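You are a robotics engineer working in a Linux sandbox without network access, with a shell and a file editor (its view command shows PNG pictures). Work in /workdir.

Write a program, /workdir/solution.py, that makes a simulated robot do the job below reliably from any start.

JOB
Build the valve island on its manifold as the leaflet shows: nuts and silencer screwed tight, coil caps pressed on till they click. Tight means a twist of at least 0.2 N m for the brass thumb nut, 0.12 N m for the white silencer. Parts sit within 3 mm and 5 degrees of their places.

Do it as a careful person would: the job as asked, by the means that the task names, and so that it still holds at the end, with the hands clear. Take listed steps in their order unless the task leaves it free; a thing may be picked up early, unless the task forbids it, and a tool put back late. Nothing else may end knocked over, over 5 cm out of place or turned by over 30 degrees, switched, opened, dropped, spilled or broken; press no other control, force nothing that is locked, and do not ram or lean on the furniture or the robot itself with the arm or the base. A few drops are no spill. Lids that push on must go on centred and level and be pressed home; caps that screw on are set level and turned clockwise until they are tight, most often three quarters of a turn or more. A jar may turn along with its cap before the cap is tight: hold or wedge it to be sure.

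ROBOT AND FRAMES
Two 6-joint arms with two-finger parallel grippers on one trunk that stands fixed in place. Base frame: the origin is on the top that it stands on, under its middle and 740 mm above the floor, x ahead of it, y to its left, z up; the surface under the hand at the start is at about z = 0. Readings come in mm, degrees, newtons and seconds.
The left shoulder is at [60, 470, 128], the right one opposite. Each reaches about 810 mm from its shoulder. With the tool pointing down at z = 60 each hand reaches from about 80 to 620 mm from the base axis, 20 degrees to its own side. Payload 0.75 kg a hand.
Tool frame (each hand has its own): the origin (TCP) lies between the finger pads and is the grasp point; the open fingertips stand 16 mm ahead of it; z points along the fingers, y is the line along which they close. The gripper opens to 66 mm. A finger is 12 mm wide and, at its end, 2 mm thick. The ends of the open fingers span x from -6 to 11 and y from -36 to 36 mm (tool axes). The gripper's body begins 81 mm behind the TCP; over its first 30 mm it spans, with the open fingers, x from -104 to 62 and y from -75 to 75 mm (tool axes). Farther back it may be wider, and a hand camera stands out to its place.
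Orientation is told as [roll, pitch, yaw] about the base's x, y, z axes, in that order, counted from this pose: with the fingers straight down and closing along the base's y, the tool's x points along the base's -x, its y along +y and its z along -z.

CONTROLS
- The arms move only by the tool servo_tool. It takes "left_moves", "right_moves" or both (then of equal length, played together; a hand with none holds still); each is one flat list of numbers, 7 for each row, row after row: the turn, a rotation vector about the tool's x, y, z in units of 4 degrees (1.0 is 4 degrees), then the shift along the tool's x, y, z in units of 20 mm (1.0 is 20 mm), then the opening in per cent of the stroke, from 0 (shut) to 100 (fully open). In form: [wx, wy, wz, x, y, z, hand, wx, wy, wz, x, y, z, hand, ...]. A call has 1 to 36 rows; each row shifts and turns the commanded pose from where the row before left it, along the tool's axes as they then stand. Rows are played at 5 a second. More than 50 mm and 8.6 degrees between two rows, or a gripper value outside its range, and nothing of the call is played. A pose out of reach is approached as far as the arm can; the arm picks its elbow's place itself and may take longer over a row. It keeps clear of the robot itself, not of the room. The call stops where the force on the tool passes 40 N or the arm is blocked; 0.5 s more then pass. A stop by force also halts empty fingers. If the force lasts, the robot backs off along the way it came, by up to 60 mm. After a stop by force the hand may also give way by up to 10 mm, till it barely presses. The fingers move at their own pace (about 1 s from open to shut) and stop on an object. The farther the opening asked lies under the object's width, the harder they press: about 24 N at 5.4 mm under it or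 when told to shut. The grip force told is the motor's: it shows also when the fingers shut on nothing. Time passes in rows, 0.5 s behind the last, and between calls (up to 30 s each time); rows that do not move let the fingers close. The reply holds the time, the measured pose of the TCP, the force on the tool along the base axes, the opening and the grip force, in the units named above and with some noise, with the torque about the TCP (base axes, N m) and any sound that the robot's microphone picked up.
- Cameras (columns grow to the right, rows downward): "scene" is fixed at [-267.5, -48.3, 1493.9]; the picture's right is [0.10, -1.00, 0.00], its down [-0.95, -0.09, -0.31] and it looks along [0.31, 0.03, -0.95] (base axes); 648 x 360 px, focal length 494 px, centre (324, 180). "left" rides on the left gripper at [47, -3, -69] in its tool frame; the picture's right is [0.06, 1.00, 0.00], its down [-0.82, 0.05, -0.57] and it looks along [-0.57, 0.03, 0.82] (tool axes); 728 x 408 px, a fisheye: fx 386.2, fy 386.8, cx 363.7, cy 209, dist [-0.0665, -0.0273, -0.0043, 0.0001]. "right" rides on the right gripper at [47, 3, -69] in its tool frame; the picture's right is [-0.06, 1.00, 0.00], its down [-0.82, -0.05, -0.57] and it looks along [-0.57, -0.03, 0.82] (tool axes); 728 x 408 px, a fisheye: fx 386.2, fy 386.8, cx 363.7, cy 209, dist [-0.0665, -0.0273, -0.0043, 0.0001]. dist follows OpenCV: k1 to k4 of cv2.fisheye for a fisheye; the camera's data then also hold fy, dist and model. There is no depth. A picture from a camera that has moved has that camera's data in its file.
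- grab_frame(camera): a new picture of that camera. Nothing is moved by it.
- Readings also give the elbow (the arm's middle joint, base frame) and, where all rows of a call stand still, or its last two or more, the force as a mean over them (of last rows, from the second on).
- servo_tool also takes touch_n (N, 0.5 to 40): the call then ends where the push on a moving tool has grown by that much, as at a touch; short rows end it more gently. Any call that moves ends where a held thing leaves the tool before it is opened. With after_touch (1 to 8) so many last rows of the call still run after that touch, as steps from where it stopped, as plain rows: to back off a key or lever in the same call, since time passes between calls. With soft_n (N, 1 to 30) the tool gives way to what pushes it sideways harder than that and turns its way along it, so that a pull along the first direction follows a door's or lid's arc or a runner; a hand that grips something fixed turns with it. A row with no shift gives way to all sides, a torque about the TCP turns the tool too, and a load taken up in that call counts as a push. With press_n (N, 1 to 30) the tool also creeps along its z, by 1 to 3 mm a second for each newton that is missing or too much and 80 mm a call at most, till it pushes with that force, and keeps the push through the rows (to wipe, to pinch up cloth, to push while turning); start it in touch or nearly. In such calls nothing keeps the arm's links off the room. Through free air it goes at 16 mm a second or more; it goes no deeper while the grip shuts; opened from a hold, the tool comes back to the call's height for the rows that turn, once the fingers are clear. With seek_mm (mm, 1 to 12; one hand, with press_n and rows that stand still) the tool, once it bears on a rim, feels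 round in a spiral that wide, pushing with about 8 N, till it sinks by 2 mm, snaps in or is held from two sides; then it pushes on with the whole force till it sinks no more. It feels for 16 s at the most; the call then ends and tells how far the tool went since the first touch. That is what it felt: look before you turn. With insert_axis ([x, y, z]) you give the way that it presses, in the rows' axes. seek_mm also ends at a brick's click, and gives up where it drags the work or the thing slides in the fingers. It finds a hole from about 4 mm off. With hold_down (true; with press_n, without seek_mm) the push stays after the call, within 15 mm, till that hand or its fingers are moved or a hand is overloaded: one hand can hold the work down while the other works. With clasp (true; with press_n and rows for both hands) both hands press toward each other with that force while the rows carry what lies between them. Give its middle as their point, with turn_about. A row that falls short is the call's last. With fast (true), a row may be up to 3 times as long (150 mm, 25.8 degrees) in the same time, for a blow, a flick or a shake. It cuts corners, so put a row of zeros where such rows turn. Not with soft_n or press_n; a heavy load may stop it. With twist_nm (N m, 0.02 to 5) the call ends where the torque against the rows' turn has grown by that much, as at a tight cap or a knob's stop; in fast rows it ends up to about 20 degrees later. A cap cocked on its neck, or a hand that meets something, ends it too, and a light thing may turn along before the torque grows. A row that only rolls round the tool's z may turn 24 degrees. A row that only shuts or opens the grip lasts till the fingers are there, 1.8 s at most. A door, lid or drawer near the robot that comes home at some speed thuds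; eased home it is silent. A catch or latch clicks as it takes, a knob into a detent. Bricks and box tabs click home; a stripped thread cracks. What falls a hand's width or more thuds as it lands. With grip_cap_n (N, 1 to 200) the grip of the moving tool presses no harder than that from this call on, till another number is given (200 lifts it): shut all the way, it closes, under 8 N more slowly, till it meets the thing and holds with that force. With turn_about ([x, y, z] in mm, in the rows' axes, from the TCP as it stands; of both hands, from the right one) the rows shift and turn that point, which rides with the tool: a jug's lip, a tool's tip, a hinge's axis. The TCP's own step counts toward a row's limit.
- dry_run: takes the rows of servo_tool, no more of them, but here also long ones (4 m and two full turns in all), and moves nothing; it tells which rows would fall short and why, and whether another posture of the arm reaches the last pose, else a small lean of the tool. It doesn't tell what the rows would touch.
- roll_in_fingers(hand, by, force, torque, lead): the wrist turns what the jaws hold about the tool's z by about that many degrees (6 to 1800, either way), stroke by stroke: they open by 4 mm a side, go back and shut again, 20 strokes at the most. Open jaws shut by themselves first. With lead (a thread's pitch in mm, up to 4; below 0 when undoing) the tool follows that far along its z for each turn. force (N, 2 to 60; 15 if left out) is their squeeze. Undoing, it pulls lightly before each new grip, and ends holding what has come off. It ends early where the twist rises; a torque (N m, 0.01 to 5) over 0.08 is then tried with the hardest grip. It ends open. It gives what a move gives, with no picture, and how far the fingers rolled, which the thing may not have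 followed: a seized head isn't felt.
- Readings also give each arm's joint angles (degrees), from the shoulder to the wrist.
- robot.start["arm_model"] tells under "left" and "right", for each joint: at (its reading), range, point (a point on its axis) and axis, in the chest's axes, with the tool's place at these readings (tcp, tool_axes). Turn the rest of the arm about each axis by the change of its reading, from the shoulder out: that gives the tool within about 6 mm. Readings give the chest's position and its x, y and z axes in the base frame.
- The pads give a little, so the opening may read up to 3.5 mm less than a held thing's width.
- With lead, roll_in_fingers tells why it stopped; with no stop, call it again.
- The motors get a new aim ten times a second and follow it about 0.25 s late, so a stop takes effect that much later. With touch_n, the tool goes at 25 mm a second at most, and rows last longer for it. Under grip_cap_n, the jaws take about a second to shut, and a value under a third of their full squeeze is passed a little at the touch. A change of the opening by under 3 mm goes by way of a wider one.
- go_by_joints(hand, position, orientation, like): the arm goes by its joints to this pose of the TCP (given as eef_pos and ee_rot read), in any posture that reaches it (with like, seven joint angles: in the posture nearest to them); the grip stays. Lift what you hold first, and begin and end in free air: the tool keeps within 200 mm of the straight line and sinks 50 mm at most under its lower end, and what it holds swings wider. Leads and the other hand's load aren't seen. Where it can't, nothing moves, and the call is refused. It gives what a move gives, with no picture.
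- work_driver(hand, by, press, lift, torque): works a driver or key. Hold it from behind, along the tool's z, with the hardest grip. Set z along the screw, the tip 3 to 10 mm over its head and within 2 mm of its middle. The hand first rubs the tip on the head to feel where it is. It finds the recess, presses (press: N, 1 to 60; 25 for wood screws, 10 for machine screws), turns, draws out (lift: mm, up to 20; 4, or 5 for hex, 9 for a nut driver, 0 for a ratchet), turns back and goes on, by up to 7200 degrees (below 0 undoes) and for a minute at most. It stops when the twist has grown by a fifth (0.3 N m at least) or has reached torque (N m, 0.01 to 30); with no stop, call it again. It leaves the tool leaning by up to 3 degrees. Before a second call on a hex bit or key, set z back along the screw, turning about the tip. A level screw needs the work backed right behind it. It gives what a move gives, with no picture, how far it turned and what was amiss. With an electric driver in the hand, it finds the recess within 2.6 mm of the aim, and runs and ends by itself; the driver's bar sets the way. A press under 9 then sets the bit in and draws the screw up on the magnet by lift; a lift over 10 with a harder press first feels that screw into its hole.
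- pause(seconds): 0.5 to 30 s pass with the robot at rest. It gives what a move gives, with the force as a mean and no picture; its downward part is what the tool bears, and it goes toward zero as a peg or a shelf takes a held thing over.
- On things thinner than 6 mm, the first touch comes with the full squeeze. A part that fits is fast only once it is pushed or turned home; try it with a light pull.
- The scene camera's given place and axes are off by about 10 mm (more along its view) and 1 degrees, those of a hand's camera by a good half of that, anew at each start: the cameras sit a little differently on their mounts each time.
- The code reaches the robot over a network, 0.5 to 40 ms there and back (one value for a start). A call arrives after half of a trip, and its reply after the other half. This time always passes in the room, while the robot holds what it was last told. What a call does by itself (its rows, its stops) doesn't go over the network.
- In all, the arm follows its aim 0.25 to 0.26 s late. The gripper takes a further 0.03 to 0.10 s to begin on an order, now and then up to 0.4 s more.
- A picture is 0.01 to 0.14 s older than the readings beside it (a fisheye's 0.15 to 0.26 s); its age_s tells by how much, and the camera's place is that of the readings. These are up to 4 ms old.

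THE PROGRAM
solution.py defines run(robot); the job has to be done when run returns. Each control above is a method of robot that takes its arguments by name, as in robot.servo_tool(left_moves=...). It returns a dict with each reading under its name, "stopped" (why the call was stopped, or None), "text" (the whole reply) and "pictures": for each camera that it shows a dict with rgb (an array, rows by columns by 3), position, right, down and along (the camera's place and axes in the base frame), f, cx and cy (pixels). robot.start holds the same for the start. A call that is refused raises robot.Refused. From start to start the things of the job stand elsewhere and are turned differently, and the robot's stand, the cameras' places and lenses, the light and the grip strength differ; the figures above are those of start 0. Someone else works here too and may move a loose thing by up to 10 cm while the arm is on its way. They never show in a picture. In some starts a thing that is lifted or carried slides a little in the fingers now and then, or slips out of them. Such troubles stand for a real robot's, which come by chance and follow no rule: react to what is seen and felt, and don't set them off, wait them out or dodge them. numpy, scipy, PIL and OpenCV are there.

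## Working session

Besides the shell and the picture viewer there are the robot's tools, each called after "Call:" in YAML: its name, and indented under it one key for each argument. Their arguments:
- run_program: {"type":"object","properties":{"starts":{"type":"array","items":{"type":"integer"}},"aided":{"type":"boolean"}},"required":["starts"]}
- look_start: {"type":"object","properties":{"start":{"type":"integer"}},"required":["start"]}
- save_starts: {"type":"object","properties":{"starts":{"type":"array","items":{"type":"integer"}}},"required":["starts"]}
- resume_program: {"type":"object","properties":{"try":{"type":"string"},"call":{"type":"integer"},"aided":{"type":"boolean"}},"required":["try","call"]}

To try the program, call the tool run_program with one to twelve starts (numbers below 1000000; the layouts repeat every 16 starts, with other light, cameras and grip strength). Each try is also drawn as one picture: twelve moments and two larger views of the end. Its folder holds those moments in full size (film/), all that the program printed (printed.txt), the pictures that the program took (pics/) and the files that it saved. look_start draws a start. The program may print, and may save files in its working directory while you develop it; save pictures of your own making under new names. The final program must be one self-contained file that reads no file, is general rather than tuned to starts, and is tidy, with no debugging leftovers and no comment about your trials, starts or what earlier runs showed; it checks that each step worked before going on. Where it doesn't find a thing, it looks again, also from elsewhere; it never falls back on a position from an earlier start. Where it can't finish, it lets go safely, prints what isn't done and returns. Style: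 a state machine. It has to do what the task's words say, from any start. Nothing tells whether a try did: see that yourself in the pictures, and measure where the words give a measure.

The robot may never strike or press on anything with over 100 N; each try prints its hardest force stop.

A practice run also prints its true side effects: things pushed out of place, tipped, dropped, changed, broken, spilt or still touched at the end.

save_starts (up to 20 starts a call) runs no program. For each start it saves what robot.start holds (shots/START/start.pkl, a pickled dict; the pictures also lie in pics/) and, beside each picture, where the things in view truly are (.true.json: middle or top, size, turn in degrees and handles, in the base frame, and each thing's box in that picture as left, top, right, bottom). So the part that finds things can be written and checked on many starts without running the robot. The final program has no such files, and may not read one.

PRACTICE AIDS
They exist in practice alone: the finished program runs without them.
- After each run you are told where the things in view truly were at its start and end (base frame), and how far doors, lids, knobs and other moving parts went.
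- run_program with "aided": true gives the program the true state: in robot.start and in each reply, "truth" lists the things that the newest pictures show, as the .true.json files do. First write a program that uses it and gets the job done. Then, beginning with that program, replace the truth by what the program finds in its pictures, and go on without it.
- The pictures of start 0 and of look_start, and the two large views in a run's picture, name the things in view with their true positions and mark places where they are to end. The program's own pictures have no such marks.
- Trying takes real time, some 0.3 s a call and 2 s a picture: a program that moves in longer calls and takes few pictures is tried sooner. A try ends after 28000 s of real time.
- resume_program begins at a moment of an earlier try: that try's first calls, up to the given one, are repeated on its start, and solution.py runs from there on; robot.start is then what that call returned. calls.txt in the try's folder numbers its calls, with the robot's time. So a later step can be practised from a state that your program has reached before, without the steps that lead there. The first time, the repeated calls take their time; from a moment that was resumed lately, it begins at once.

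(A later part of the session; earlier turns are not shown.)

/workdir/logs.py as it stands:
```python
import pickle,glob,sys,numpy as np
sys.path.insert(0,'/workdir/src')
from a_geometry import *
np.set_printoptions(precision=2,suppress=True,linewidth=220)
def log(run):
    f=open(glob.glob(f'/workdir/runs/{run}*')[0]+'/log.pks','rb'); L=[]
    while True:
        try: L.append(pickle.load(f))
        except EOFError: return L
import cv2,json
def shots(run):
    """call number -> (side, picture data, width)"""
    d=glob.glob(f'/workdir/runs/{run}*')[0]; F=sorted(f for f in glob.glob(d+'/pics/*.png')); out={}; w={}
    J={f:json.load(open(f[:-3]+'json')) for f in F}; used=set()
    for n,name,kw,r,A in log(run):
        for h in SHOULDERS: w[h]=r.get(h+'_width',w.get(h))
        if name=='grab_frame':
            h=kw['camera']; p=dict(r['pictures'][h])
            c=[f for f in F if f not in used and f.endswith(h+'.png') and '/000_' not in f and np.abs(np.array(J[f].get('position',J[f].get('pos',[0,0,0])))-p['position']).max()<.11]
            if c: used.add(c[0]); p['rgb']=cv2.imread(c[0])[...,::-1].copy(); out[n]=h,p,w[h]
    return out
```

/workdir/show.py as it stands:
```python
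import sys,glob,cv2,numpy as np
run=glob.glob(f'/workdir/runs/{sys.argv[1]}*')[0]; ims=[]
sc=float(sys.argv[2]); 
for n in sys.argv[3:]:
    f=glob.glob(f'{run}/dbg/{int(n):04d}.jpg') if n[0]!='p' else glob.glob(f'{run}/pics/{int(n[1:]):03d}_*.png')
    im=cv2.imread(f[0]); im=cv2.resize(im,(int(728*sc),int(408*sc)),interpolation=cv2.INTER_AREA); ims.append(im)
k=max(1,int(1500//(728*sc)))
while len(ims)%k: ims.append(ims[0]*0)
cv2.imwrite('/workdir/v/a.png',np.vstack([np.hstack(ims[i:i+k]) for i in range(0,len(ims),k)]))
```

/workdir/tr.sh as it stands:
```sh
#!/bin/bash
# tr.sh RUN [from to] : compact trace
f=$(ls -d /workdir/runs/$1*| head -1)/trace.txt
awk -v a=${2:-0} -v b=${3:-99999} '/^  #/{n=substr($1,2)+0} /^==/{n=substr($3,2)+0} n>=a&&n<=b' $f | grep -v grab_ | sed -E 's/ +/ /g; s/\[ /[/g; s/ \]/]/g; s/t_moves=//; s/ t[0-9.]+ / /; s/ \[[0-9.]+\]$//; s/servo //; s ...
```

```bash
cd /workdir; python3 - <<'E'
from logs import *
for run,ns in (('014_start1',(135,136,137,138,139)),('014_start2',(82,83,84,85,86,87))):
  for n,name,kw,r,A in log(run):
    if n in ns:
        h=kw.get('hand') or ('left' if 'left_moves' in kw else 'right')
        print(n,name,r['t'],r[h+'_joint angles'],r[h+'_ft_torque'],r[h+'_width'],r['stopped'],[k for k in r if not k.startswith(('left','right'))])
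E
W=300 ./tr.sh 014_start2 76 93; python3 show.py 014_start1 1 80 98 102 133
```

```text
135 servo_tool 313.2 [55.2, 31.2, 0.0, 71.4, -2.4, 78.0, 113.3] [-0.09, -0.02, 0.04] 24.4 None ['stopped', 'text', 't', 'chest position', 'chest axes', 'truth', 'pictures']
136 roll_in_fingers 375.3 [55.5, 31.2, 0.0, 71.0, -2.8, 78.5, -148.5] [-0.16, -0.06, 0.04] 59.1 None ['stopped', 'text', 't', 'chest position', 'chest axes', 'fingers rolled', 'strokes', 'truth', 'pictures']
137 roll_in_fingers 423.9 [55.6, 31.2, 0.0, 71.7, -2.9, 77.2, -146.7] [0.2, 0.05, 0.04] 24.6 the arm has no room for the strokes ['stopped', 'text', 't', 'chest position', 'chest axes', 'fingers rolled', 'strokes', 'truth', 'pictures']
138 roll_in_fingers 486.0 [55.3, 31.6, 0.0, 73.8, -2.8, 74.4, -164.6] [0.11, 0.16, 0.04] 65.6 None ['stopped', 'text', 't', 'chest position', 'chest axes', 'fingers rolled', 'strokes', 'truth', 'pictures']
139 roll_in_fingers 539.3 [56.3, 33.2, 0.0, 74.7, -4.0, 72.1, -176.8] [0.09, -0.02, -0.36] 31.0 the arm has no room for the strokes ['stopped', 'text', 't', 'chest position', 'chest axes', 'fingers rolled', 'strokes', 'truth', 'pictures']
 #76 r 6 [101.4 -291.7 73.7] e[-0.4 0.3 -1.2] w21.4 g32.6 F[1.5, 0.9, -3.9]
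== mount @76 silencer[27. -120.] part [101.76 -291.96 -1.07 -0.]
 #77 r 12 [26. -118.7 94.6] e[-0.2 1.7 -2.2] w21.4 g33.3 F[-5.5, -4.7, -0.3]
 fit silencer s0.79 n131 at [26.02 -118.56 45.91 0.05] tilt 0.4 d [0.22 0.13 -0. -0.79 -0.27 0.36]
 fit silencer s0.79 n131 at [26.02 -118.56 45.91 0.05] tilt 0.4 d [0.22 0.13 -0. -0.79 -0.27 0.36]
 fit silencer s0.62 n146 at [24.97 -118.64 43.95 0.07] tilt 5.0 d [0.27 -0.14 -0. 0.04 -0.35 -0.62]
 fit group s0.94 n252 at [-0.47 0.04 -0.1 0.01] tilt 0.0 d [0. 0. 0.01 -0.47 0.04 -0.1]
 #79 r 8 [26.6 -119.8 82.4] e[0.2 0.1 -0.4] w21.4 g33.3 F[0.7, 0.5, 2.7]
 landed [26.39 -119.88 82.81] [0.01 0.13 -0.01 -0.17 0.07 0.41] sag [-0.05 1.25 0.12 0.21 0.23 0.02]
 #80 r 3 [26.5 -119.9 76.6] e[0.1 -0. 0.8] w21.4 g33.0 F[2.1, 1.9, 7.1]
 #81 r 4 [26.5 -119.9 76.4] e[0.1 0. 8.] w21.4 g33.5 F[-3.1, -3.7, 15.2]
 fit silencer s0.78 n131 at [26.97 -120.07 27.64 0.07] tilt 0.2 d [-0.24 0.31 0. -0.22 -0.24 0.18]
 fit silencer s0.79 n131 at [27.02 -120.07 27.5 0.07] tilt 0.2 d [-0.23 0.35 0. -0.87 -0.24 0.73]
 fit silencer s0.57 n146 at [26.01 -120.08 25.59 0.09] tilt 4.6 d [-0.18 -0.1 -0. 1.38 -0.25 -0.83]
 fit group s0.97 n202 at [-0.64 -0.13 -0.33 0.04] tilt 0.0 d [0. 0.01 0.04 -0.64 -0.13 -0.33]
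== screw @82 silencer[27. -120.] part [101.76 -291.96 -1.07 -0.]
 #83 r 1 [26.5 -120. 76.6] e[0. -0.1 0.2] w21.4 g32.6 F[0.9, -0.4, 0.2]
 #84 roll_ r by=1080 force=15 torque=0.18 lead=1.3 [27.5 -121.2 72.3] e[1. -1.4 -4.] w65.6 g0.0 F[0.2, 0.2, 1.6] ['fingers rolled: 640.0', 'strokes: 5']
 #85 roll_ r by=1080 force=15 torque=0.18 lead=1.3 [32.4 -121.9 59.4] e[4.9 -0.7 -12.9] w65.8 g0.0 F[4.2, 2.7, -0.2] ['fingers rolled: 447.0', 'strokes: 5']
 #86 roll_ r by=1080 force=15 torque=0.18 lead=1.3 [26.9 -118.7 59.4] e[-5.5 3.2 -0.1] w35.5 g0.0 F[-2.4, -1.6, -0.3] ['fingers rolled: 6.0', 'strokes: 3', 'stopped: the twist at the wrist rose to the torque asked for']
 #87 r 2 [26.9 -118.7 59.4] e[0. 0. 0.] w31.5 g0.1 F[-1.6, 0.2, 0.2]
 #88 r 6 [28.2 -117. 96.1] e[1.4 1.6 8.7] w31.5 g0.0 F[1.6, 1.1, -3.5]
== check @88 silencer[27. -120.] part [101.76 -291.96 -1.07 -0.]
 fit group s0.86 n100 at [-0.22 -0. -0.13 -0.02] tilt 0.0 d [0.03 -0. -0.02 -0.22 -0. -0.13]
 fit silencer s0.86 n231 at [26.73 -120.23 23.53 -0.02] tilt 0.1 d [-0.08 0.02 -0. -0.01 -0.21 1.72]
 fit silencer s0.81 n231 at [26.67 -120.07 24.41 -0.02] tilt 0.3 d [-0.33 0.04 -0. -0.07 -0.05 -0.4]
== choose @89 clamp bar[-22. 0.] part [26.99 -120.21 22. -0.02]
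== approach @89 clamp bar[-22. 0.] part [-137.9 18.83 7.18 92.39]
 #90 go_by r [27.6 -116.3 96.6] e[0.7 2.3 9.2] w31.5 g0.1 F[0.8, 0.6, -0.8]
 #91 r 2 [25.3 -118.9 99.1] e[-1.6 -0.3 -0.3] w31.5 g0.0 F[1.3, 0.6, -3.1]
 #92 r 11 [-100. -402. 271.3] e[-3.9 -0.6 2.1] w65.9 g0.1 F[0.7, -0.3, -3.7]
 #93 l 15 [-138.8 35.7 61.5] e[-0.3 0.9 -6.7] w65.7 g0.0 F[-1.5, 5.8, -0.2]Traceback (most recent call last):
  File "<stdin>", line 6, in <module>
KeyError: 't'
Traceback (most recent call last):
  File "/workdir/show.py", line 6, in <module>
    im=cv2.imread(f[0]); im=cv2.resize(im,(int(728*sc),int(408*sc)),interpolation=cv2.INTER_AREA); ims.append(im)
                  ~^^^
IndexError: list index out of range
```

View /workdir/v/a.png

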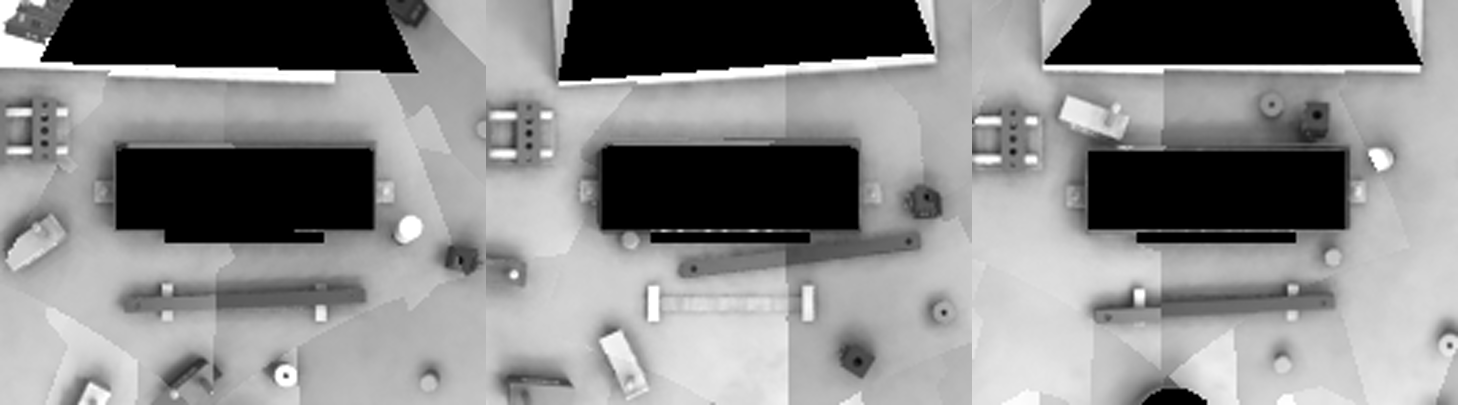

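```bash
cd /workdir; python3 - <<'E'
from logs import *
for n,name,kw,r,A in log('014_start2'):
    if n in (83,84,85,86): print(n,name,r['t'],r['right_joint angles'],r['right_ft_torque'],r['right_width'],r['stopped'])
E
ls runs/014_start1/dbg | tr '\n' ' '; python3 show.py 014_start1 1 80 98 102 133
```

```text
83 servo_tool 181.6 [45.6, 27.2, 0.0, 80.4, 1.5, 70.5, 47.8] [0.16, 0.06, -0.02] 21.4 None
84 roll_in_fingers 243.1 [45.4, 27.1, 0.0, 81.2, 1.3, 69.4, 149.7] [-0.01, 0.15, 0.01] 65.6 None
85 roll_in_fingers 336.3 [44.6, 29.1, 0.0, 80.5, 2.2, 69.1, 148.3] [-0.17, 0.17, -0.01] 65.8 None
86 roll_in_fingers 365.5 [45.3, 29.2, 0.0, 80.4, 2.2, 69.6, 116.5] [0.07, -0.08, -0.02] 35.5 the twist at the wrist rose to the torque asked for
0011.jpg 0013.jpg 0015.jpg 0017.jpg 0019.jpg 0021.jpg 0023.jpg 0025.jpg 0031.jpg 0033.jpg 0035.jpg 0037.jpg 0039.jpg 0041.jpg 0043.jpg 0072.jpg 0080.jpg 0084.jpg 0086.jpg 0089.jpg 0096.jpg 0098.jpg 0102.jpg 0106.jpg 0113.jpg 0120.jpg 0127.jpg 0134.jpg 0142.jpg Traceback (most recent call last):
  File "/workdir/show.py", line 6, in <module>
    im=cv2.imread(f[0]); im=cv2.resize(im,(int(728*sc),int(408*sc)),interpolation=cv2.INTER_AREA); ims.append(im)
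                  ~^^^
IndexError: list index out of range
```

```bash
cd /workdir; python3 show.py 014_start1 1 80 98 102 134 142 72
```

```text
(no output)
```

View /workdir/v/a.png

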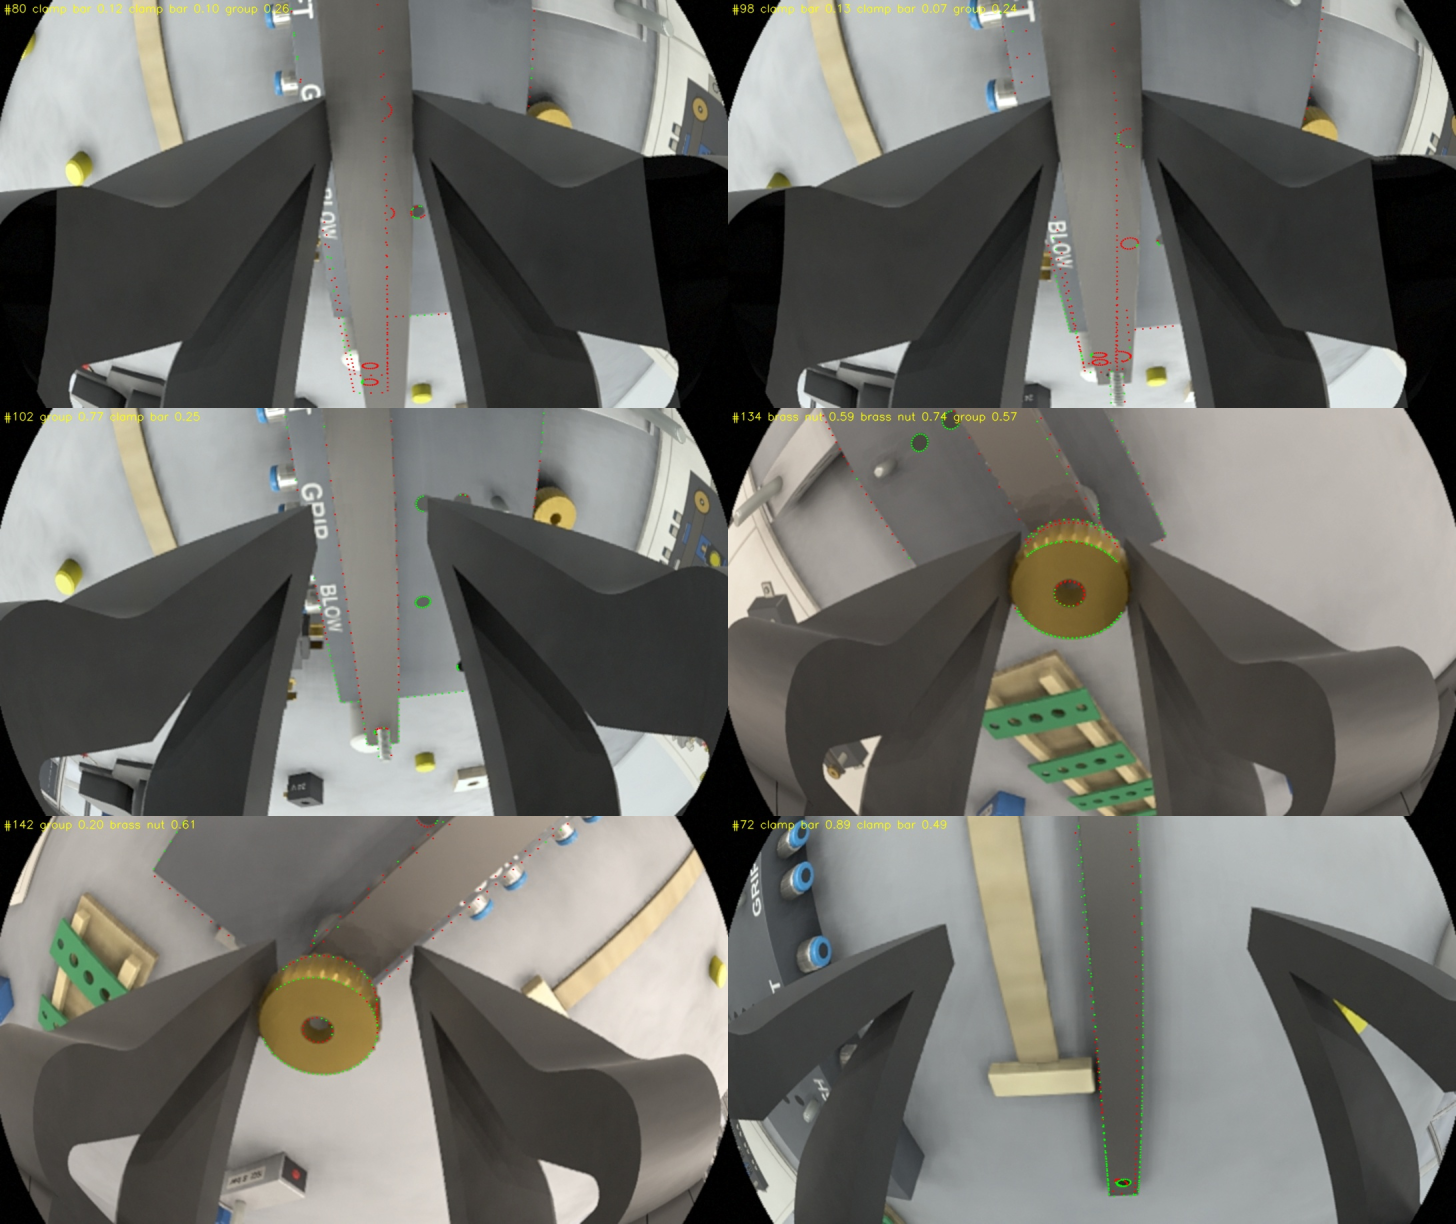

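```bash
cd /workdir; W=230 ./tr.sh 014_start5 68 102 | grep -v 'tilt [4-9]\.\|tilt 1[0-9]'; echo ......; W=260 ./tr.sh 014_start5 136 194 | grep -v 'tilt [4-9]\.\|tilt 1[0-9]' | grep -v 'landed'
```

```text
 #68 l 14 [41.7 226.8 73.9] e[0.7 0.9 -1.3] w65.9 g0.0 F[0.8, 0.1, 1.8]
 fit seal plate s0.97 n342 at [58.72 226.7 13.3 0.02] tilt 0.1 d [0.04 0.07 -0.09 1.73 0.73 -2.41]
== pick @69 seal plate[0. 72.] part [58.72 226.7 13.3 0.02]
 #70 l 3 [62.6 227.9 74.5] e[-0.1 1.2 -0.7] w41.7 g0.0 F[-6.0, 2.0, 0.1]
 #71 l 10 [63.7 226.6 37.2] e[0.9 -0.2 -0.1] w41.7 g0.0 F[0.4, -0.2, 1.9]
 landed [62.72 226.71 37.3] [-0.24 0.11 0.12 -0.93 -0.15 0.1] sag [-0.04 1.18 0.17 0.19 0.19 -0.16]
 #72 l 4 [62.3 227.3 27.4] e[-0.5 0.6 -0.4] w41.7 g0.1 F[0.8, -0.6, 2.1]
 #73 l 4 [61.8 227. 25.2] e[-1. 0.3 -2.6] w24.7 g33.4 F[-1.1, -0.1, 2.5]
 #74 l 6 [61.7 227.2 52.4] e[-1. 0.5 -0.4] w24.7 g33.3 F[-0.4, 0.1, -5.0]
== mount @74 seal plate[0. 72.] part [58.72 226.7 13.3 0.02]
 #75 l 18 [2. 72.1 69.8] e[-1. -0.1 -1.1] w24.7 g33.1 F[0.2, -0.9, 1.9]
 fit seal plate s0.91 n298 at [-1.38 72.05 58.48 -0.02] tilt 0.6 d [0.15 0.38 -0.13 -0.5 0.26 0.54]
 fit seal plate s0.91 n297 at [-1.39 72.05 58.5 -0.03] tilt 0.6 d [0.15 0.4 -0.13 0.19 0.25 -0.13]
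 fit group s0.89 n391 at [-0.35 0.63 -0.54 0.02] tilt 0.1 d [0.05 0.02 0.02 -0.35 0.63 -0.54]
 #77 l 8 [3. 72.6 56.5] e[-0.1 0. 0.1] w24.7 g32.7 F[0.6, -0.9, 2.4]
 landed [3.11 72.64 56.4] [-0.1 -0.24 0.11 0.1 -0. -0.09] sag [-0.12 1.14 0.33 0.35 0.06 -0.21]
 #78 l 3 [3. 72.6 49.5] e[-0.1 0. 0.1] w24.7 g33.1 F[1.5, -0.3, 1.5]
 #79 l 4 [3.1 72.4 48.] e[0. -0.2 7.1] w24.8 g33.0 F[-1.8, 2.6, 17.9]
 fit seal plate s0.89 n297 at [-0.29 72.51 36.67 -0.1] tilt 0.4 d [0.06 -0.05 -0.04 -0.04 -0.01 0.16]
 fit seal plate s0.89 n297 at [-0.29 72.51 36.67 -0.1] tilt 0.4 d [0.06 -0.05 -0.04 -0.04 -0.01 0.16]
 fit group s0.81 n314 at [-0.5 0.77 -0.17 0.02] tilt 0.0 d [0.02 0.04 0.02 -0.5 0.77 -0.17]
 #81 l 4 press_n=12 seek_mm=4 [1.8 73.4 48.3] e[-1.3 0.8 7.4] w24.7 g33.1 F[10.6, -12.5, 5.1] ['the left tool went since the first touch: [-1.3, 1.1, 0.5]']
 fit seal plate s0.90 n297 at [-1.31 73.16 37.11 0.12] tilt 1.7 d [0.07 0.01 0.02 -0.02 -0.03 0.]
 fit seal plate s0.90 n297 at [-1.31 73.16 37.11 0.12] tilt 1.7 d [0.07 0.01 0.02 -0.02 -0.03 0.]
 fit group s0.83 n335 at [-0.45 0.6 -0.16 0.02] tilt 0.0 d [0.02 0.03 0.02 -0.45 0.6 -0.16]
 #83 l 5 [-2.7 78.5 60.9] e[-5.9 5.8 -5.] w24.7 g33.2 F[-3.1, 2.9, -0.8]
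 #84 go_by l [1.9 73.5 64.9] e[-1.3 0.8 -1.] w24.7 g33.1 F[-3.1, 5.0, 1.0]
 fit seal plate s0.91 n297 at [-1.05 72.88 53.58 0.2] tilt 0.4 d [0.01 -0.02 -0.06 0.1 0.05 -0.15]
 fit seal plate s0.91 n297 at [-1.05 72.88 53.58 0.2] tilt 0.4 d [0.01 -0.02 -0.06 0.1 0.05 -0.15]
 fit group s0.87 n382 at [1.11 -1.4 0.6 0.03] tilt 0.1 d [-0.11 0.01 0.03 1.11 -1.4 0.6]
 #86 l 8 [4.6 70.3 57.8] e[0.1 -0.4 0.5] w24.7 g32.5 F[0.9, 0.1, 2.1]
 landed [4.52 70.76 57.33] [0.09 -0.08 -0.09 -0.1 -0.44 -0.45] sag [-0.14 1.12 0.31 0.35 0.02 -0.28]
 #87 l 3 [4.6 70.3 54.5] e[0.1 -0.4 4.2] w24.7 g33.3 F[0.6, -1.5, 13.1]
 fit seal plate s0.92 n298 at [1.35 70.13 43.2 0.13] tilt 0.5 d [0.08 0.44 -0.02 -0.02 0.01 0.03]
 fit seal plate s0.92 n298 at [1.35 70.13 43.2 0.14] tilt 0.5 d [0.07 0.42 -0.01 -0.03 0.01 0.73]
 fit group s0.85 n345 at [-0.35 0.62 -0.1 0.03] tilt 0.0 d [0.04 0.02 0.03 -0.35 0.62 -0.1]
 #89 l 4 press_n=12 seek_mm=4 [1.8 73.6 48.2] e[-2.7 2.8 -2.2] w24.7 g33.2 F[-0.8, 0.4, 0.8] ['the left tool went since the first touch: [-2.7, 3.1, -6.4]', 'stopped in row 4 (left hand): it sank and bears again, or is held from t
 fit seal plate s0.90 n296 at [-1.34 73.13 37.44 0.02] tilt 0.7 d [0.16 0.17 -0.04 -0.04 -0. 0.37]
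 fit seal plate s0.90 n296 at [-1.34 73.13 37.44 0.02] tilt 0.7 d [0.16 0.17 -0.04 -0.04 -0. 0.37]
 fit group s0.78 n323 at [-0.32 0.6 0.04 0.02] tilt 0.0 d [0.03 0.03 0.02 -0.32 0.6 0.04]
 #91 l 5 [5.9 69.3 75.9] e[1.4 -1.5 9.4] w24.7 g33.2 F[-0.3, 1.2, -4.0]
 #92 go_by l [5.7 69.7 76.3] e[1.2 -1.1 9.8] w24.7 g33.1 F[-1.0, 1.6, -0.5]
 fit seal plate s0.90 n295 at [2.41 69.26 65.56 0.06] tilt 0.8 d [-0. 0.1 0. 0.02 -0. -0.15]
 fit seal plate s0.90 n295 at [2.41 69.26 65.56 0.06] tilt 0.8 d [-0. 0.1 0. 0.02 -0. -0.15]
 fit group s0.86 n399 at [-0.72 1.18 -0.11 0.01] tilt 0.1 d [0.09 0.03 0.01 -0.72 1.18 -0.11]
 #94 l 8 [1.8 73.4 54.1] e[-0.8 0.2 -2.6] w24.7 g33.2 F[0.8, -1.8, 1.1]
 #95 l 9 [3.1 72.8 58.] e[0.5 -0.4 1.4] w24.7 g32.9 F[-0.1, -1.1, 2.2]
 landed [2.63 73.22 56.66] [-0.02 -0.1 -0.06 -0.51 -0.38 -1.36] sag [-0.06 1.26 0.39 0.07 -0.03 -0.15]
 #96 l 3 [3.3 72.8 50.8] e[0.7 -0.4 1.2] w24.7 g33.6 F[0.1, -1.1, 2.5]
 #97 l 4 [2.9 73.2 48.] e[0.3 -0. 6.9] w24.8 g33.1 F[-1.5, 1.8, 15.7]
 fit seal plate s0.87 n297 at [-0.53 73.22 37.31 0.15] tilt 0.1 d [0.06 -0.06 -0. -0.04 0.01 0.16]
 fit seal plate s0.87 n297 at [-0.53 73.22 37.31 0.15] tilt 0.1 d [0.06 -0.06 -0. -0.04 0.01 0.16]
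 fit group s0.78 n315 at [-0.47 0.75 -0.01 0.03] tilt 0.1 d [0.04 0.03 0.03 -0.47 0.75 -0.01]
 #99 l 4 press_n=12 seek_mm=4 [3. 71.7 48.3] e[0.4 -1.5 7.1] w24.7 g33.1 F[7.5, -4.4, 8.0] ['the left tool went since the first touch: [0.3, -1.3, 0.1]']
 fit seal plate s0.90 n295 at [0.03 71.9 37.29 -0.07] tilt 0.5 d [0.08 0.11 -0. 0.02 0. -0.06]
 fit seal plate s0.90 n295 at [0.03 71.9 37.29 -0.07] tilt 0.5 d [0.08 0.11 -0. 0.02 0. -0.06]
 fit group s0.84 n311 at [-0.34 0.57 0.12 0.06] tilt 0.0 d [0. 0.02 0.06 -0.34 0.57 0.12]
 #101 l 5 [-6.1 70.4 69.] e[-8.8 -2.8 2.9] w24.7 g33.1 F[1.4, -0.4, -3.6]
 #102 go_by l [2.4 73.2 74.1] e[-0.2 -0. 7.9] w24.7 g33.1 F[-2.6, 2.5, -2.0]
!! mount Trouble('the seal plate does not go on')
== recover @102 seal plate[0. 72.] part [58.72 226.7 13.3 0.02]
......
 #136 l 6 [-154.6 188.9 51.] e[-0.7 -0.1 2.4] w25.4 g33.2 F[-1.0, -1.0, -5.6]
== mount @136 blue valve[0. 72.] part [-150.22 190.69 -2.32 -155.23]
 #137 l 35 [6. 72.9 84.8] e[1.1 1.1 -0.] w25.4 g32.5 F[0.6, -0.5, 0.3]
 fit blue valve s0.75 n364 at [0.74 73.13 61.22 -0.24] tilt 0.4 d [0.03 -0.88 -0.22 -0.64 -0.01 2.05]
 fit blue valve s0.81 n360 at [-0.34 72.89 62.3 0.13] tilt 0.3 d [-0.05 -0.17 0.15 0.38 -0.25 -0.38]
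 fit group s0.88 n434 at [-0.27 0.9 -0.25 0.01] tilt 0.0 d [0.03 0.02 0.01 -0.27 0.9 -0.25]
 #139 l 8 [5. 72. 66.7] e[-1.6 -0.9 -1.3] w25.4 g33.6 F[0.9, -1.8, 1.9]
 #140 l 9 [5.5 72.2 66.5] e[-1.1 -0.7 -1.6] w25.4 g33.1 F[1.2, -1.2, 1.2]
 #141 l 9 [6.3 72.7 67.2] e[-0.3 -0.2 -0.8] w25.4 g32.9 F[1.1, -0.3, 1.3]
 #142 l 3 [6.4 72.6 60.8] e[-0.2 -0.3 -0.2] w25.4 g33.4 F[0.9, -0.4, 0.6]
 #143 l 3 [6.7 72. 58.5] e[0.1 -0.9 3.] w25.4 g33.7 F[0.1, -0.2, 12.8]
 fit blue valve s0.84 n357 at [-0.15 72.23 36.11 0.08] tilt 0.3 d [-0.02 -0.1 0. 0.07 0.01 0.13]
 fit blue valve s0.84 n357 at [-0.15 72.23 36.11 0.08] tilt 0.3 d [-0.02 -0.1 0. 0.07 0.01 0.13]
 fit group s0.79 n360 at [-0.44 0.71 -0.05 0.02] tilt 0.0 d [0.04 0.02 0.02 -0.44 0.71 -0.05]
 #145 l 1 [6.7 72.1 58.6] e[-0. 0.1 0.1] w25.4 g33.3 F[-1.2, 0.3, -1.5]
 #146 l 3 [6.6 71.8 58.8] e[-0.1 -0.2 0.3] w33.6 g0.0 F[-1.3, 1.2, -0.7]
 #147 l 6 [6.8 71.9 82.] e[0.2 -0.1 -1.5] w33.6 g0.1 F[0.5, 1.3, -3.8]
== check @147 blue valve[0. 72.] part [-0.23 72.18 36.02 0.06]
 fit group s0.87 n371 at [-0.1 0.87 0.01 0.03] tilt 0.1 d [0.04 0.04 0.03 -0.1 0.87 0.01]
 fit blue valve s0.87 n409 at [-0.29 72.23 36.64 0.09] tilt 0.2 d [-0.05 0.15 0.05 -0.18 -0.61 1.58]
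 fit blue valve s0.87 n409 at [-0.36 72.2 36.73 0.08] tilt 0.3 d [-0.11 0.22 0.05 -0.25 0.1 0.17]
== choose @148 coil[17. 72.] part [-0.18 71.39 35. 0.09]
== approach @148 coil[17. 72.] part [-202.37 93.1 0.84 -107.64]
 #149 l 3 [5.6 73. 109.7] e[-1.1 1. -1.2] w33.6 g0.1 F[0.0, -0.6, -3.4]
 #150 l 23 [-197.6 107.6 76.] e[0. -0.7 1.2] w65.5 g0.2 F[-0.3, -1.3, 2.2]
 fit coil s0.77 n416 at [-202.22 92.04 -0.6 -109.32] tilt 0.1 d [0. -0.05 -1.68 0.19 -1.05 -1.44]
 fit coil s0.39 n365 at [-200.79 93.13 0.64 -19.67] tilt 0.2 d [-0.09 -0.11 -2.03 0.35 0.15 -0.2]
 fit coil s0.75 n289 at [-202.24 92.04 -0.62 70.63] tilt 0.1 d [0.02 0.04 -1.72 -0.97 -0.44 -1.45]
 fit coil s0.34 n379 at [-202.08 92.36 -0.02 156.04] tilt 0.2 d [0. 0.11 -1.73 -0.55 0.58 -0.86]
== pick @151 coil[17. 72.] part [-202.22 92.04 -0.6 -109.32]
 #152 l 3 [-203.6 88.5 74.] e[0.1 0.2 -0.8] w41.3 g0.0 F[-0.9, 4.1, -0.5]
 #153 l 8 [-203.4 87.7 50.7] e[0.2 -0.6 0.3] w41.3 g0.0 F[0.2, -0.9, 3.3]
 #154 l 7 [-203.4 88.1 28.6] e[0.1 -0.2 0.2] w41.3 g0.0 F[1.1, -0.2, 2.0]
 #155 l 4 [-203.5 88.3 28.3] e[0. 0. -0.1] w25.0 g33.4 F[1.2, -1.1, 4.9]
 #156 l 6 [-203.6 88.9 54.7] e[-0.1 0.6 1.3] w25.0 g33.4 F[-0.5, -0.9, -4.5]
== mount @156 coil[17. 72.] part [-202.22 92.04 -0.6 -109.32]
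 #157 l 20 [21. 74. 140.9] e[0.1 2. -2.] w25.0 g32.8 F[-5.2, 6.2, -1.7]
 fit coil s0.75 n344 at [16.31 74.49 111.74 0.47] tilt 0.7 d [-0.03 0.49 0.08 -1.05 0.1 -0.3]
 fit coil s0.75 n344 at [16.31 74.49 111.73 0.48] tilt 0.7 d [-0.02 0.5 0.09 -0.35 0.1 -0.31]
 fit group s0.87 n488 at [0.01 0.9 0.13 0.13] tilt 0.0 d [0.05 0. 0.13 0.01 0.9 0.13]
 #159 l 8 [21.2 71.8 128.4] e[-0.4 -0.9 -1.6] w25.0 g33.0 F[0.4, -0.4, 2.0]
 #160 l 9 [21.3 71.5 129.1] e[-0.3 -1.3 -0.9] w25.0 g33.0 F[1.0, -1.2, 1.8]
 #161 l 9 [20.8 71.9 130.3] e[-0.8 -0.9 0.3] w25.0 g32.9 F[0.8, -1.2, 1.0]
 #162 l 9 [21.4 72.4 130.] e[-0.2 -0.3 0.] w25.0 g33.6 F[-0.1, -1.3, 1.6]
 #163 l 3 [21.3 72.8 122.5] e[-0.3 -0. -0.5] w25.0 g33.0 F[1.9, -2.0, 2.0]
 #164 l 4 [22.2 72.2 115.6] e[0.6 -0.6 0.6] w25.0 g33.1 F[1.2, -0.8, 1.9]
 #165 l 4 [22.1 72. 107.3] e[0.5 -0.8 0.3] w25.0 g32.7 F[0.9, 0.0, 1.8]
 #166 l 4 [21.7 72.6 99.2] e[0.1 -0.2 0.2] w25.0 g33.2 F[0.7, -0.1, 0.9]
 #167 l 4 [21.6 73. 91.] e[0. 0.2 0.] w25.0 g33.6 F[0.9, -0.8, 2.1]
 #168 l 3 [21.9 72.4 87.4] e[0.3 -0.3 1.9] w25.0 g33.3 F[0.0, 0.7, 6.7]
 fit coil s0.66 n344 at [17.58 72.5 58.07 0.7] tilt 0.2 d [0.02 0.14 -0. 0.03 0.04 -0.12]
 fit coil s0.64 n344 at [17.57 72.49 58.09 0.7] tilt 0.2 d [0.03 0.14 -0. 0.02 0.04 -0.79]
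 fit group s0.83 n457 at [-0.2 0.77 -0.12 0.06] tilt 0.0 d [0.03 0.02 0.06 -0.2 0.77 -0.12]
 #170 l 1 [21.9 72.4 87.5] e[-0. -0. 0.1] w25.0 g33.0 F[-1.2, 1.7, -1.2]
 #171 l 3 [22. 72.3 87.7] e[0.1 -0.1 0.3] w33.8 g0.1 F[-0.5, 0.5, -0.3]
 #172 l 6 [21.7 71.6 116.3] e[-0.2 -0.8 -0.] w33.8 g0.1 F[0.6, 0.0, -4.3]
== check @172 coil[17. 72.] part [17.17 72.38 58.1 0.66]
 fit group s0.86 n470 at [-0.27 0.95 -0.11 0.06] tilt 0.1 d [0.07 0.02 0.06 -0.27 0.95 -0.11]
 fit coil s0.65 n371 at [17. 72.52 58.46 0.65] tilt 0.5 d [0.18 -0.41 0.59 0.33 -0.37 0.49]
 fit coil s0.68 n369 at [17.17 72.47 58.27 0.62] tilt 0.6 d [0.03 -0.59 0.56 -0.24 0.32 1.05]
== choose @173 coil cap[17. 72.] part [17.51 71.57 58. 0.62]
== approach @173 coil cap[17. 72.] part [110.08 95.3 -0.19 -0.]
 #174 l 12 [101.8 79.2 63.9] e[-0.2 -2.2 0.1] w65.9 g0.0 F[-7.1, 6.7, -1.9]
 fit coil cap s0.87 n162 at [112.03 96.04 -0.51 -0.] tilt 0.0 d [-0.01 0.01 0. -0.45 -0.46 -0.32]
== pick @175 coil cap[17. 72.] part [112.03 96.04 -0.51 -0.]
 #176 l 3 [114. 98.8 61.7] e[-0. -0.7 -2.1] w35.1 g0.1 F[8.9, -6.5, 0.1]
 #177 l 9 [114. 98.5 34.4] e[-0. -1. -0.1] w35.1 g0.1 F[1.3, -1.1, 2.5]
 #178 l 6 [113.9 99.1 19.2] e[-0.1 -0.4 0.7] w35.1 g0.1 F[0.4, -0.6, 2.0]
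 #179 l 4 [113.7 99.8 16.9] e[-0.3 0.3 -1.6] w17.7 g32.6 F[-3.8, 2.6, 2.6]
 #180 l 6 [114.2 99.3 41.5] e[0.2 -0.2 -2.] w17.7 g33.4 F[3.0, -2.0, -2.5]
== mount @180 coil cap[17. 72.] part [112.03 96.04 -0.51 -0.]
 #181 l 17 [20.7 72.6 131.4] e[-0.4 0.3 0.1] w17.7 g33.0 F[5.9, -7.2, 1.0]
 fit coil cap s0.88 n94 at [17.04 72.94 114.34 -59.79] tilt 0.5 d [-0.29 0.16 0. -0.26 0.37 0.15]
 fit coil cap s0.91 n93 at [16.99 72.94 114.4 -59.79] tilt 0.5 d [-0.3 0.16 0. -0.29 0.34 -0.49]
 fit group s0.77 n812 at [-0.66 1.29 -0.24 0.07] tilt 0.1 d [0.05 -0.03 0.07 -0.66 1.29 -0.24]
 #183 l 8 [19.1 72.5 117.5] e[-0.9 -0.7 -0.1] w17.7 g32.7 F[0.5, 0.0, 2.7]
 #184 l 9 [19.2 73.9 117.5] e[-0.8 0.7 -0.1] w17.7 g33.1 F[0.2, -0.6, 1.9]
 #185 l 9 [19.8 73. 116.9] e[-0.2 -0.2 -0.7] w17.7 g32.8 F[1.1, -1.7, 1.9]
 #186 l 3 [20.3 72.7 111.3] e[0.3 -0.5 0.7] w17.7 g32.7 F[0.2, -1.3, 1.4]
 #187 l 4 [20.5 72.2 106.3] e[0.5 -1. 3.2] w17.7 g32.7 F[1.2, -1.8, 10.9] ['heard: snap']
 fit coil cap s0.90 n94 at [16.96 72.28 89.3 -59.89] tilt 0.3 d [-0.29 0.13 0. -0.07 -0.16 0.16]
 fit coil cap s0.90 n94 at [16.96 72.28 89.3 -59.89] tilt 0.3 d [-0.29 0.13 0. -0.07 -0.16 0.16]
 fit group s0.77 n731 at [-0.4 0.87 -0.3 0.07] tilt 0.0 d [0.03 -0. 0.07 -0.4 0.87 -0.3]
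== press @188 coil cap[17. 72.] part [112.03 96.04 -0.51 -0.]
 #189 l 10 press_n=15 [20.9 71.7 106.1] e[0.9 -1.5 3.1] w17.7 g33.1 F[-0.1, -0.2, 16.5]
 #190 l 10 press_n=25 [21.3 70.2 105.8] e[0.4 -1.5 -0.4] w17.7 g32.8 F[-5.7, 4.6, 25.7]
 fit coil cap s0.70 n91 at [18.43 69.5 88.62 -60.03] tilt 1.5 d [-0.09 0.14 -0. 0.49 0.35 -0.2]
 fit coil cap s0.71 n90 at [18.64 69.54 88.31 -60.03] tilt 1.5 d [-0.02 0.1 -0. 0.19 -0.06 0.17]
 #192 l 1 [21.3 71.1 105.8] e[-0. 0.9 0.1] w17.7 g33.1 F[-1.7, -0.1, 16.4]
 #193 l 3 [21.2 71.4 105.9] e[-0.1 1.2 0.2] w26.4 g0.1 F[-0.2, 1.4, -0.2]
 #194 l 5 [21.7 74.3 116.5] e[0.4 4. -12.3] w26.4 g0.0 F[-1.1, 1.0, -2.8]
== check @194 coil cap[17. 72.] part [18.34 70.32 88.47 -60.4]
```

```bash
cd /workdir; ./tr.sh 014_start2 93 94 | cut -c1-120; python3 - <<'E'
import cv2,numpy as np
def crop(run,n,x,y,w=490,h=400): return cv2.imread(f'runs/{run}/dbg/{n:04d}.jpg')[y:y+h,x:x+w]
a=cv2.resize(cv2.imread('runs/014_start2/dbg/0094.jpg'),(714,400),interpolation=cv2.INTER_AREA)
r=lambda im:cv2.resize(im,(378,400),interpolation=cv2.INTER_CUBIC)
from logs import shots
S=shots('014_start1'); g=lambda n,x,y:cv2.resize((255*(S[n][1]['rgb'][y:y+160,x:x+151,::-1]/255.)**.7).astype(np.uint8),(378,400),interpolation=cv2.INTER_CUBIC)
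cv2.imwrite('v/a.png',np.vstack([np.hstack([a,g(113,295,90),g(127,270,90)]),np.hstack([cv2.resize(cv2.imread('runs/014_start5/dbg/0169.jpg'),(714,400),interpolation=cv2.INTER_AREA),g(106,295,10),g(120,270,10)])]))
E
```

```text
 #93 l 15 [-138.8 35.7 61.5] e[-0.3 0.9 -6.7] w65.7 g0.0 F[-1.5, 5.8, -0.2]
 fit clamp bar s0.31 n142 at [-129.97 10.96 10.68 89.32] tilt 3.4 d [1.05 0.07 -0.21 0.79 -0.02 -0.54]
 fit clamp bar s0.44 n102 at [-131.52 7.52 3.24 90.12] tilt 2.5 d [0.71 0.11 -0.27 0.42 0.35 0.08]
 fit clamp bar s0.30 n143 at [-128.07 10.47 11.71 89.28] tilt 31.3 d [-0.07 -0.12 -0.36 0.35 -0.06 -0.11]
 fit clamp bar s0.26 n143 at [-129.69 6.98 3.73 90.12] tilt 30.8 d [0.32 0.09 -0.27 -0.13 0.35 0.18]
 fit clamp bar s0.27 n142 at [-131.81 10.53 11.55 89.26] tilt 24.6 d [-0.43 -0.39 -0.12 0.37 -0.11 0.04]
 fit clamp bar s0.26 n143 at [-133.78 7.38 3.63 90.29] tilt 24.3 d [-0.56 -0.06 -0.08 0.3 0.69 -0.23]
!! approach Trouble('the clamp bar is not where it was')
== recover @94 clamp bar[-22. 0.] part [-137.9 18.83 7.18 92.39]
```

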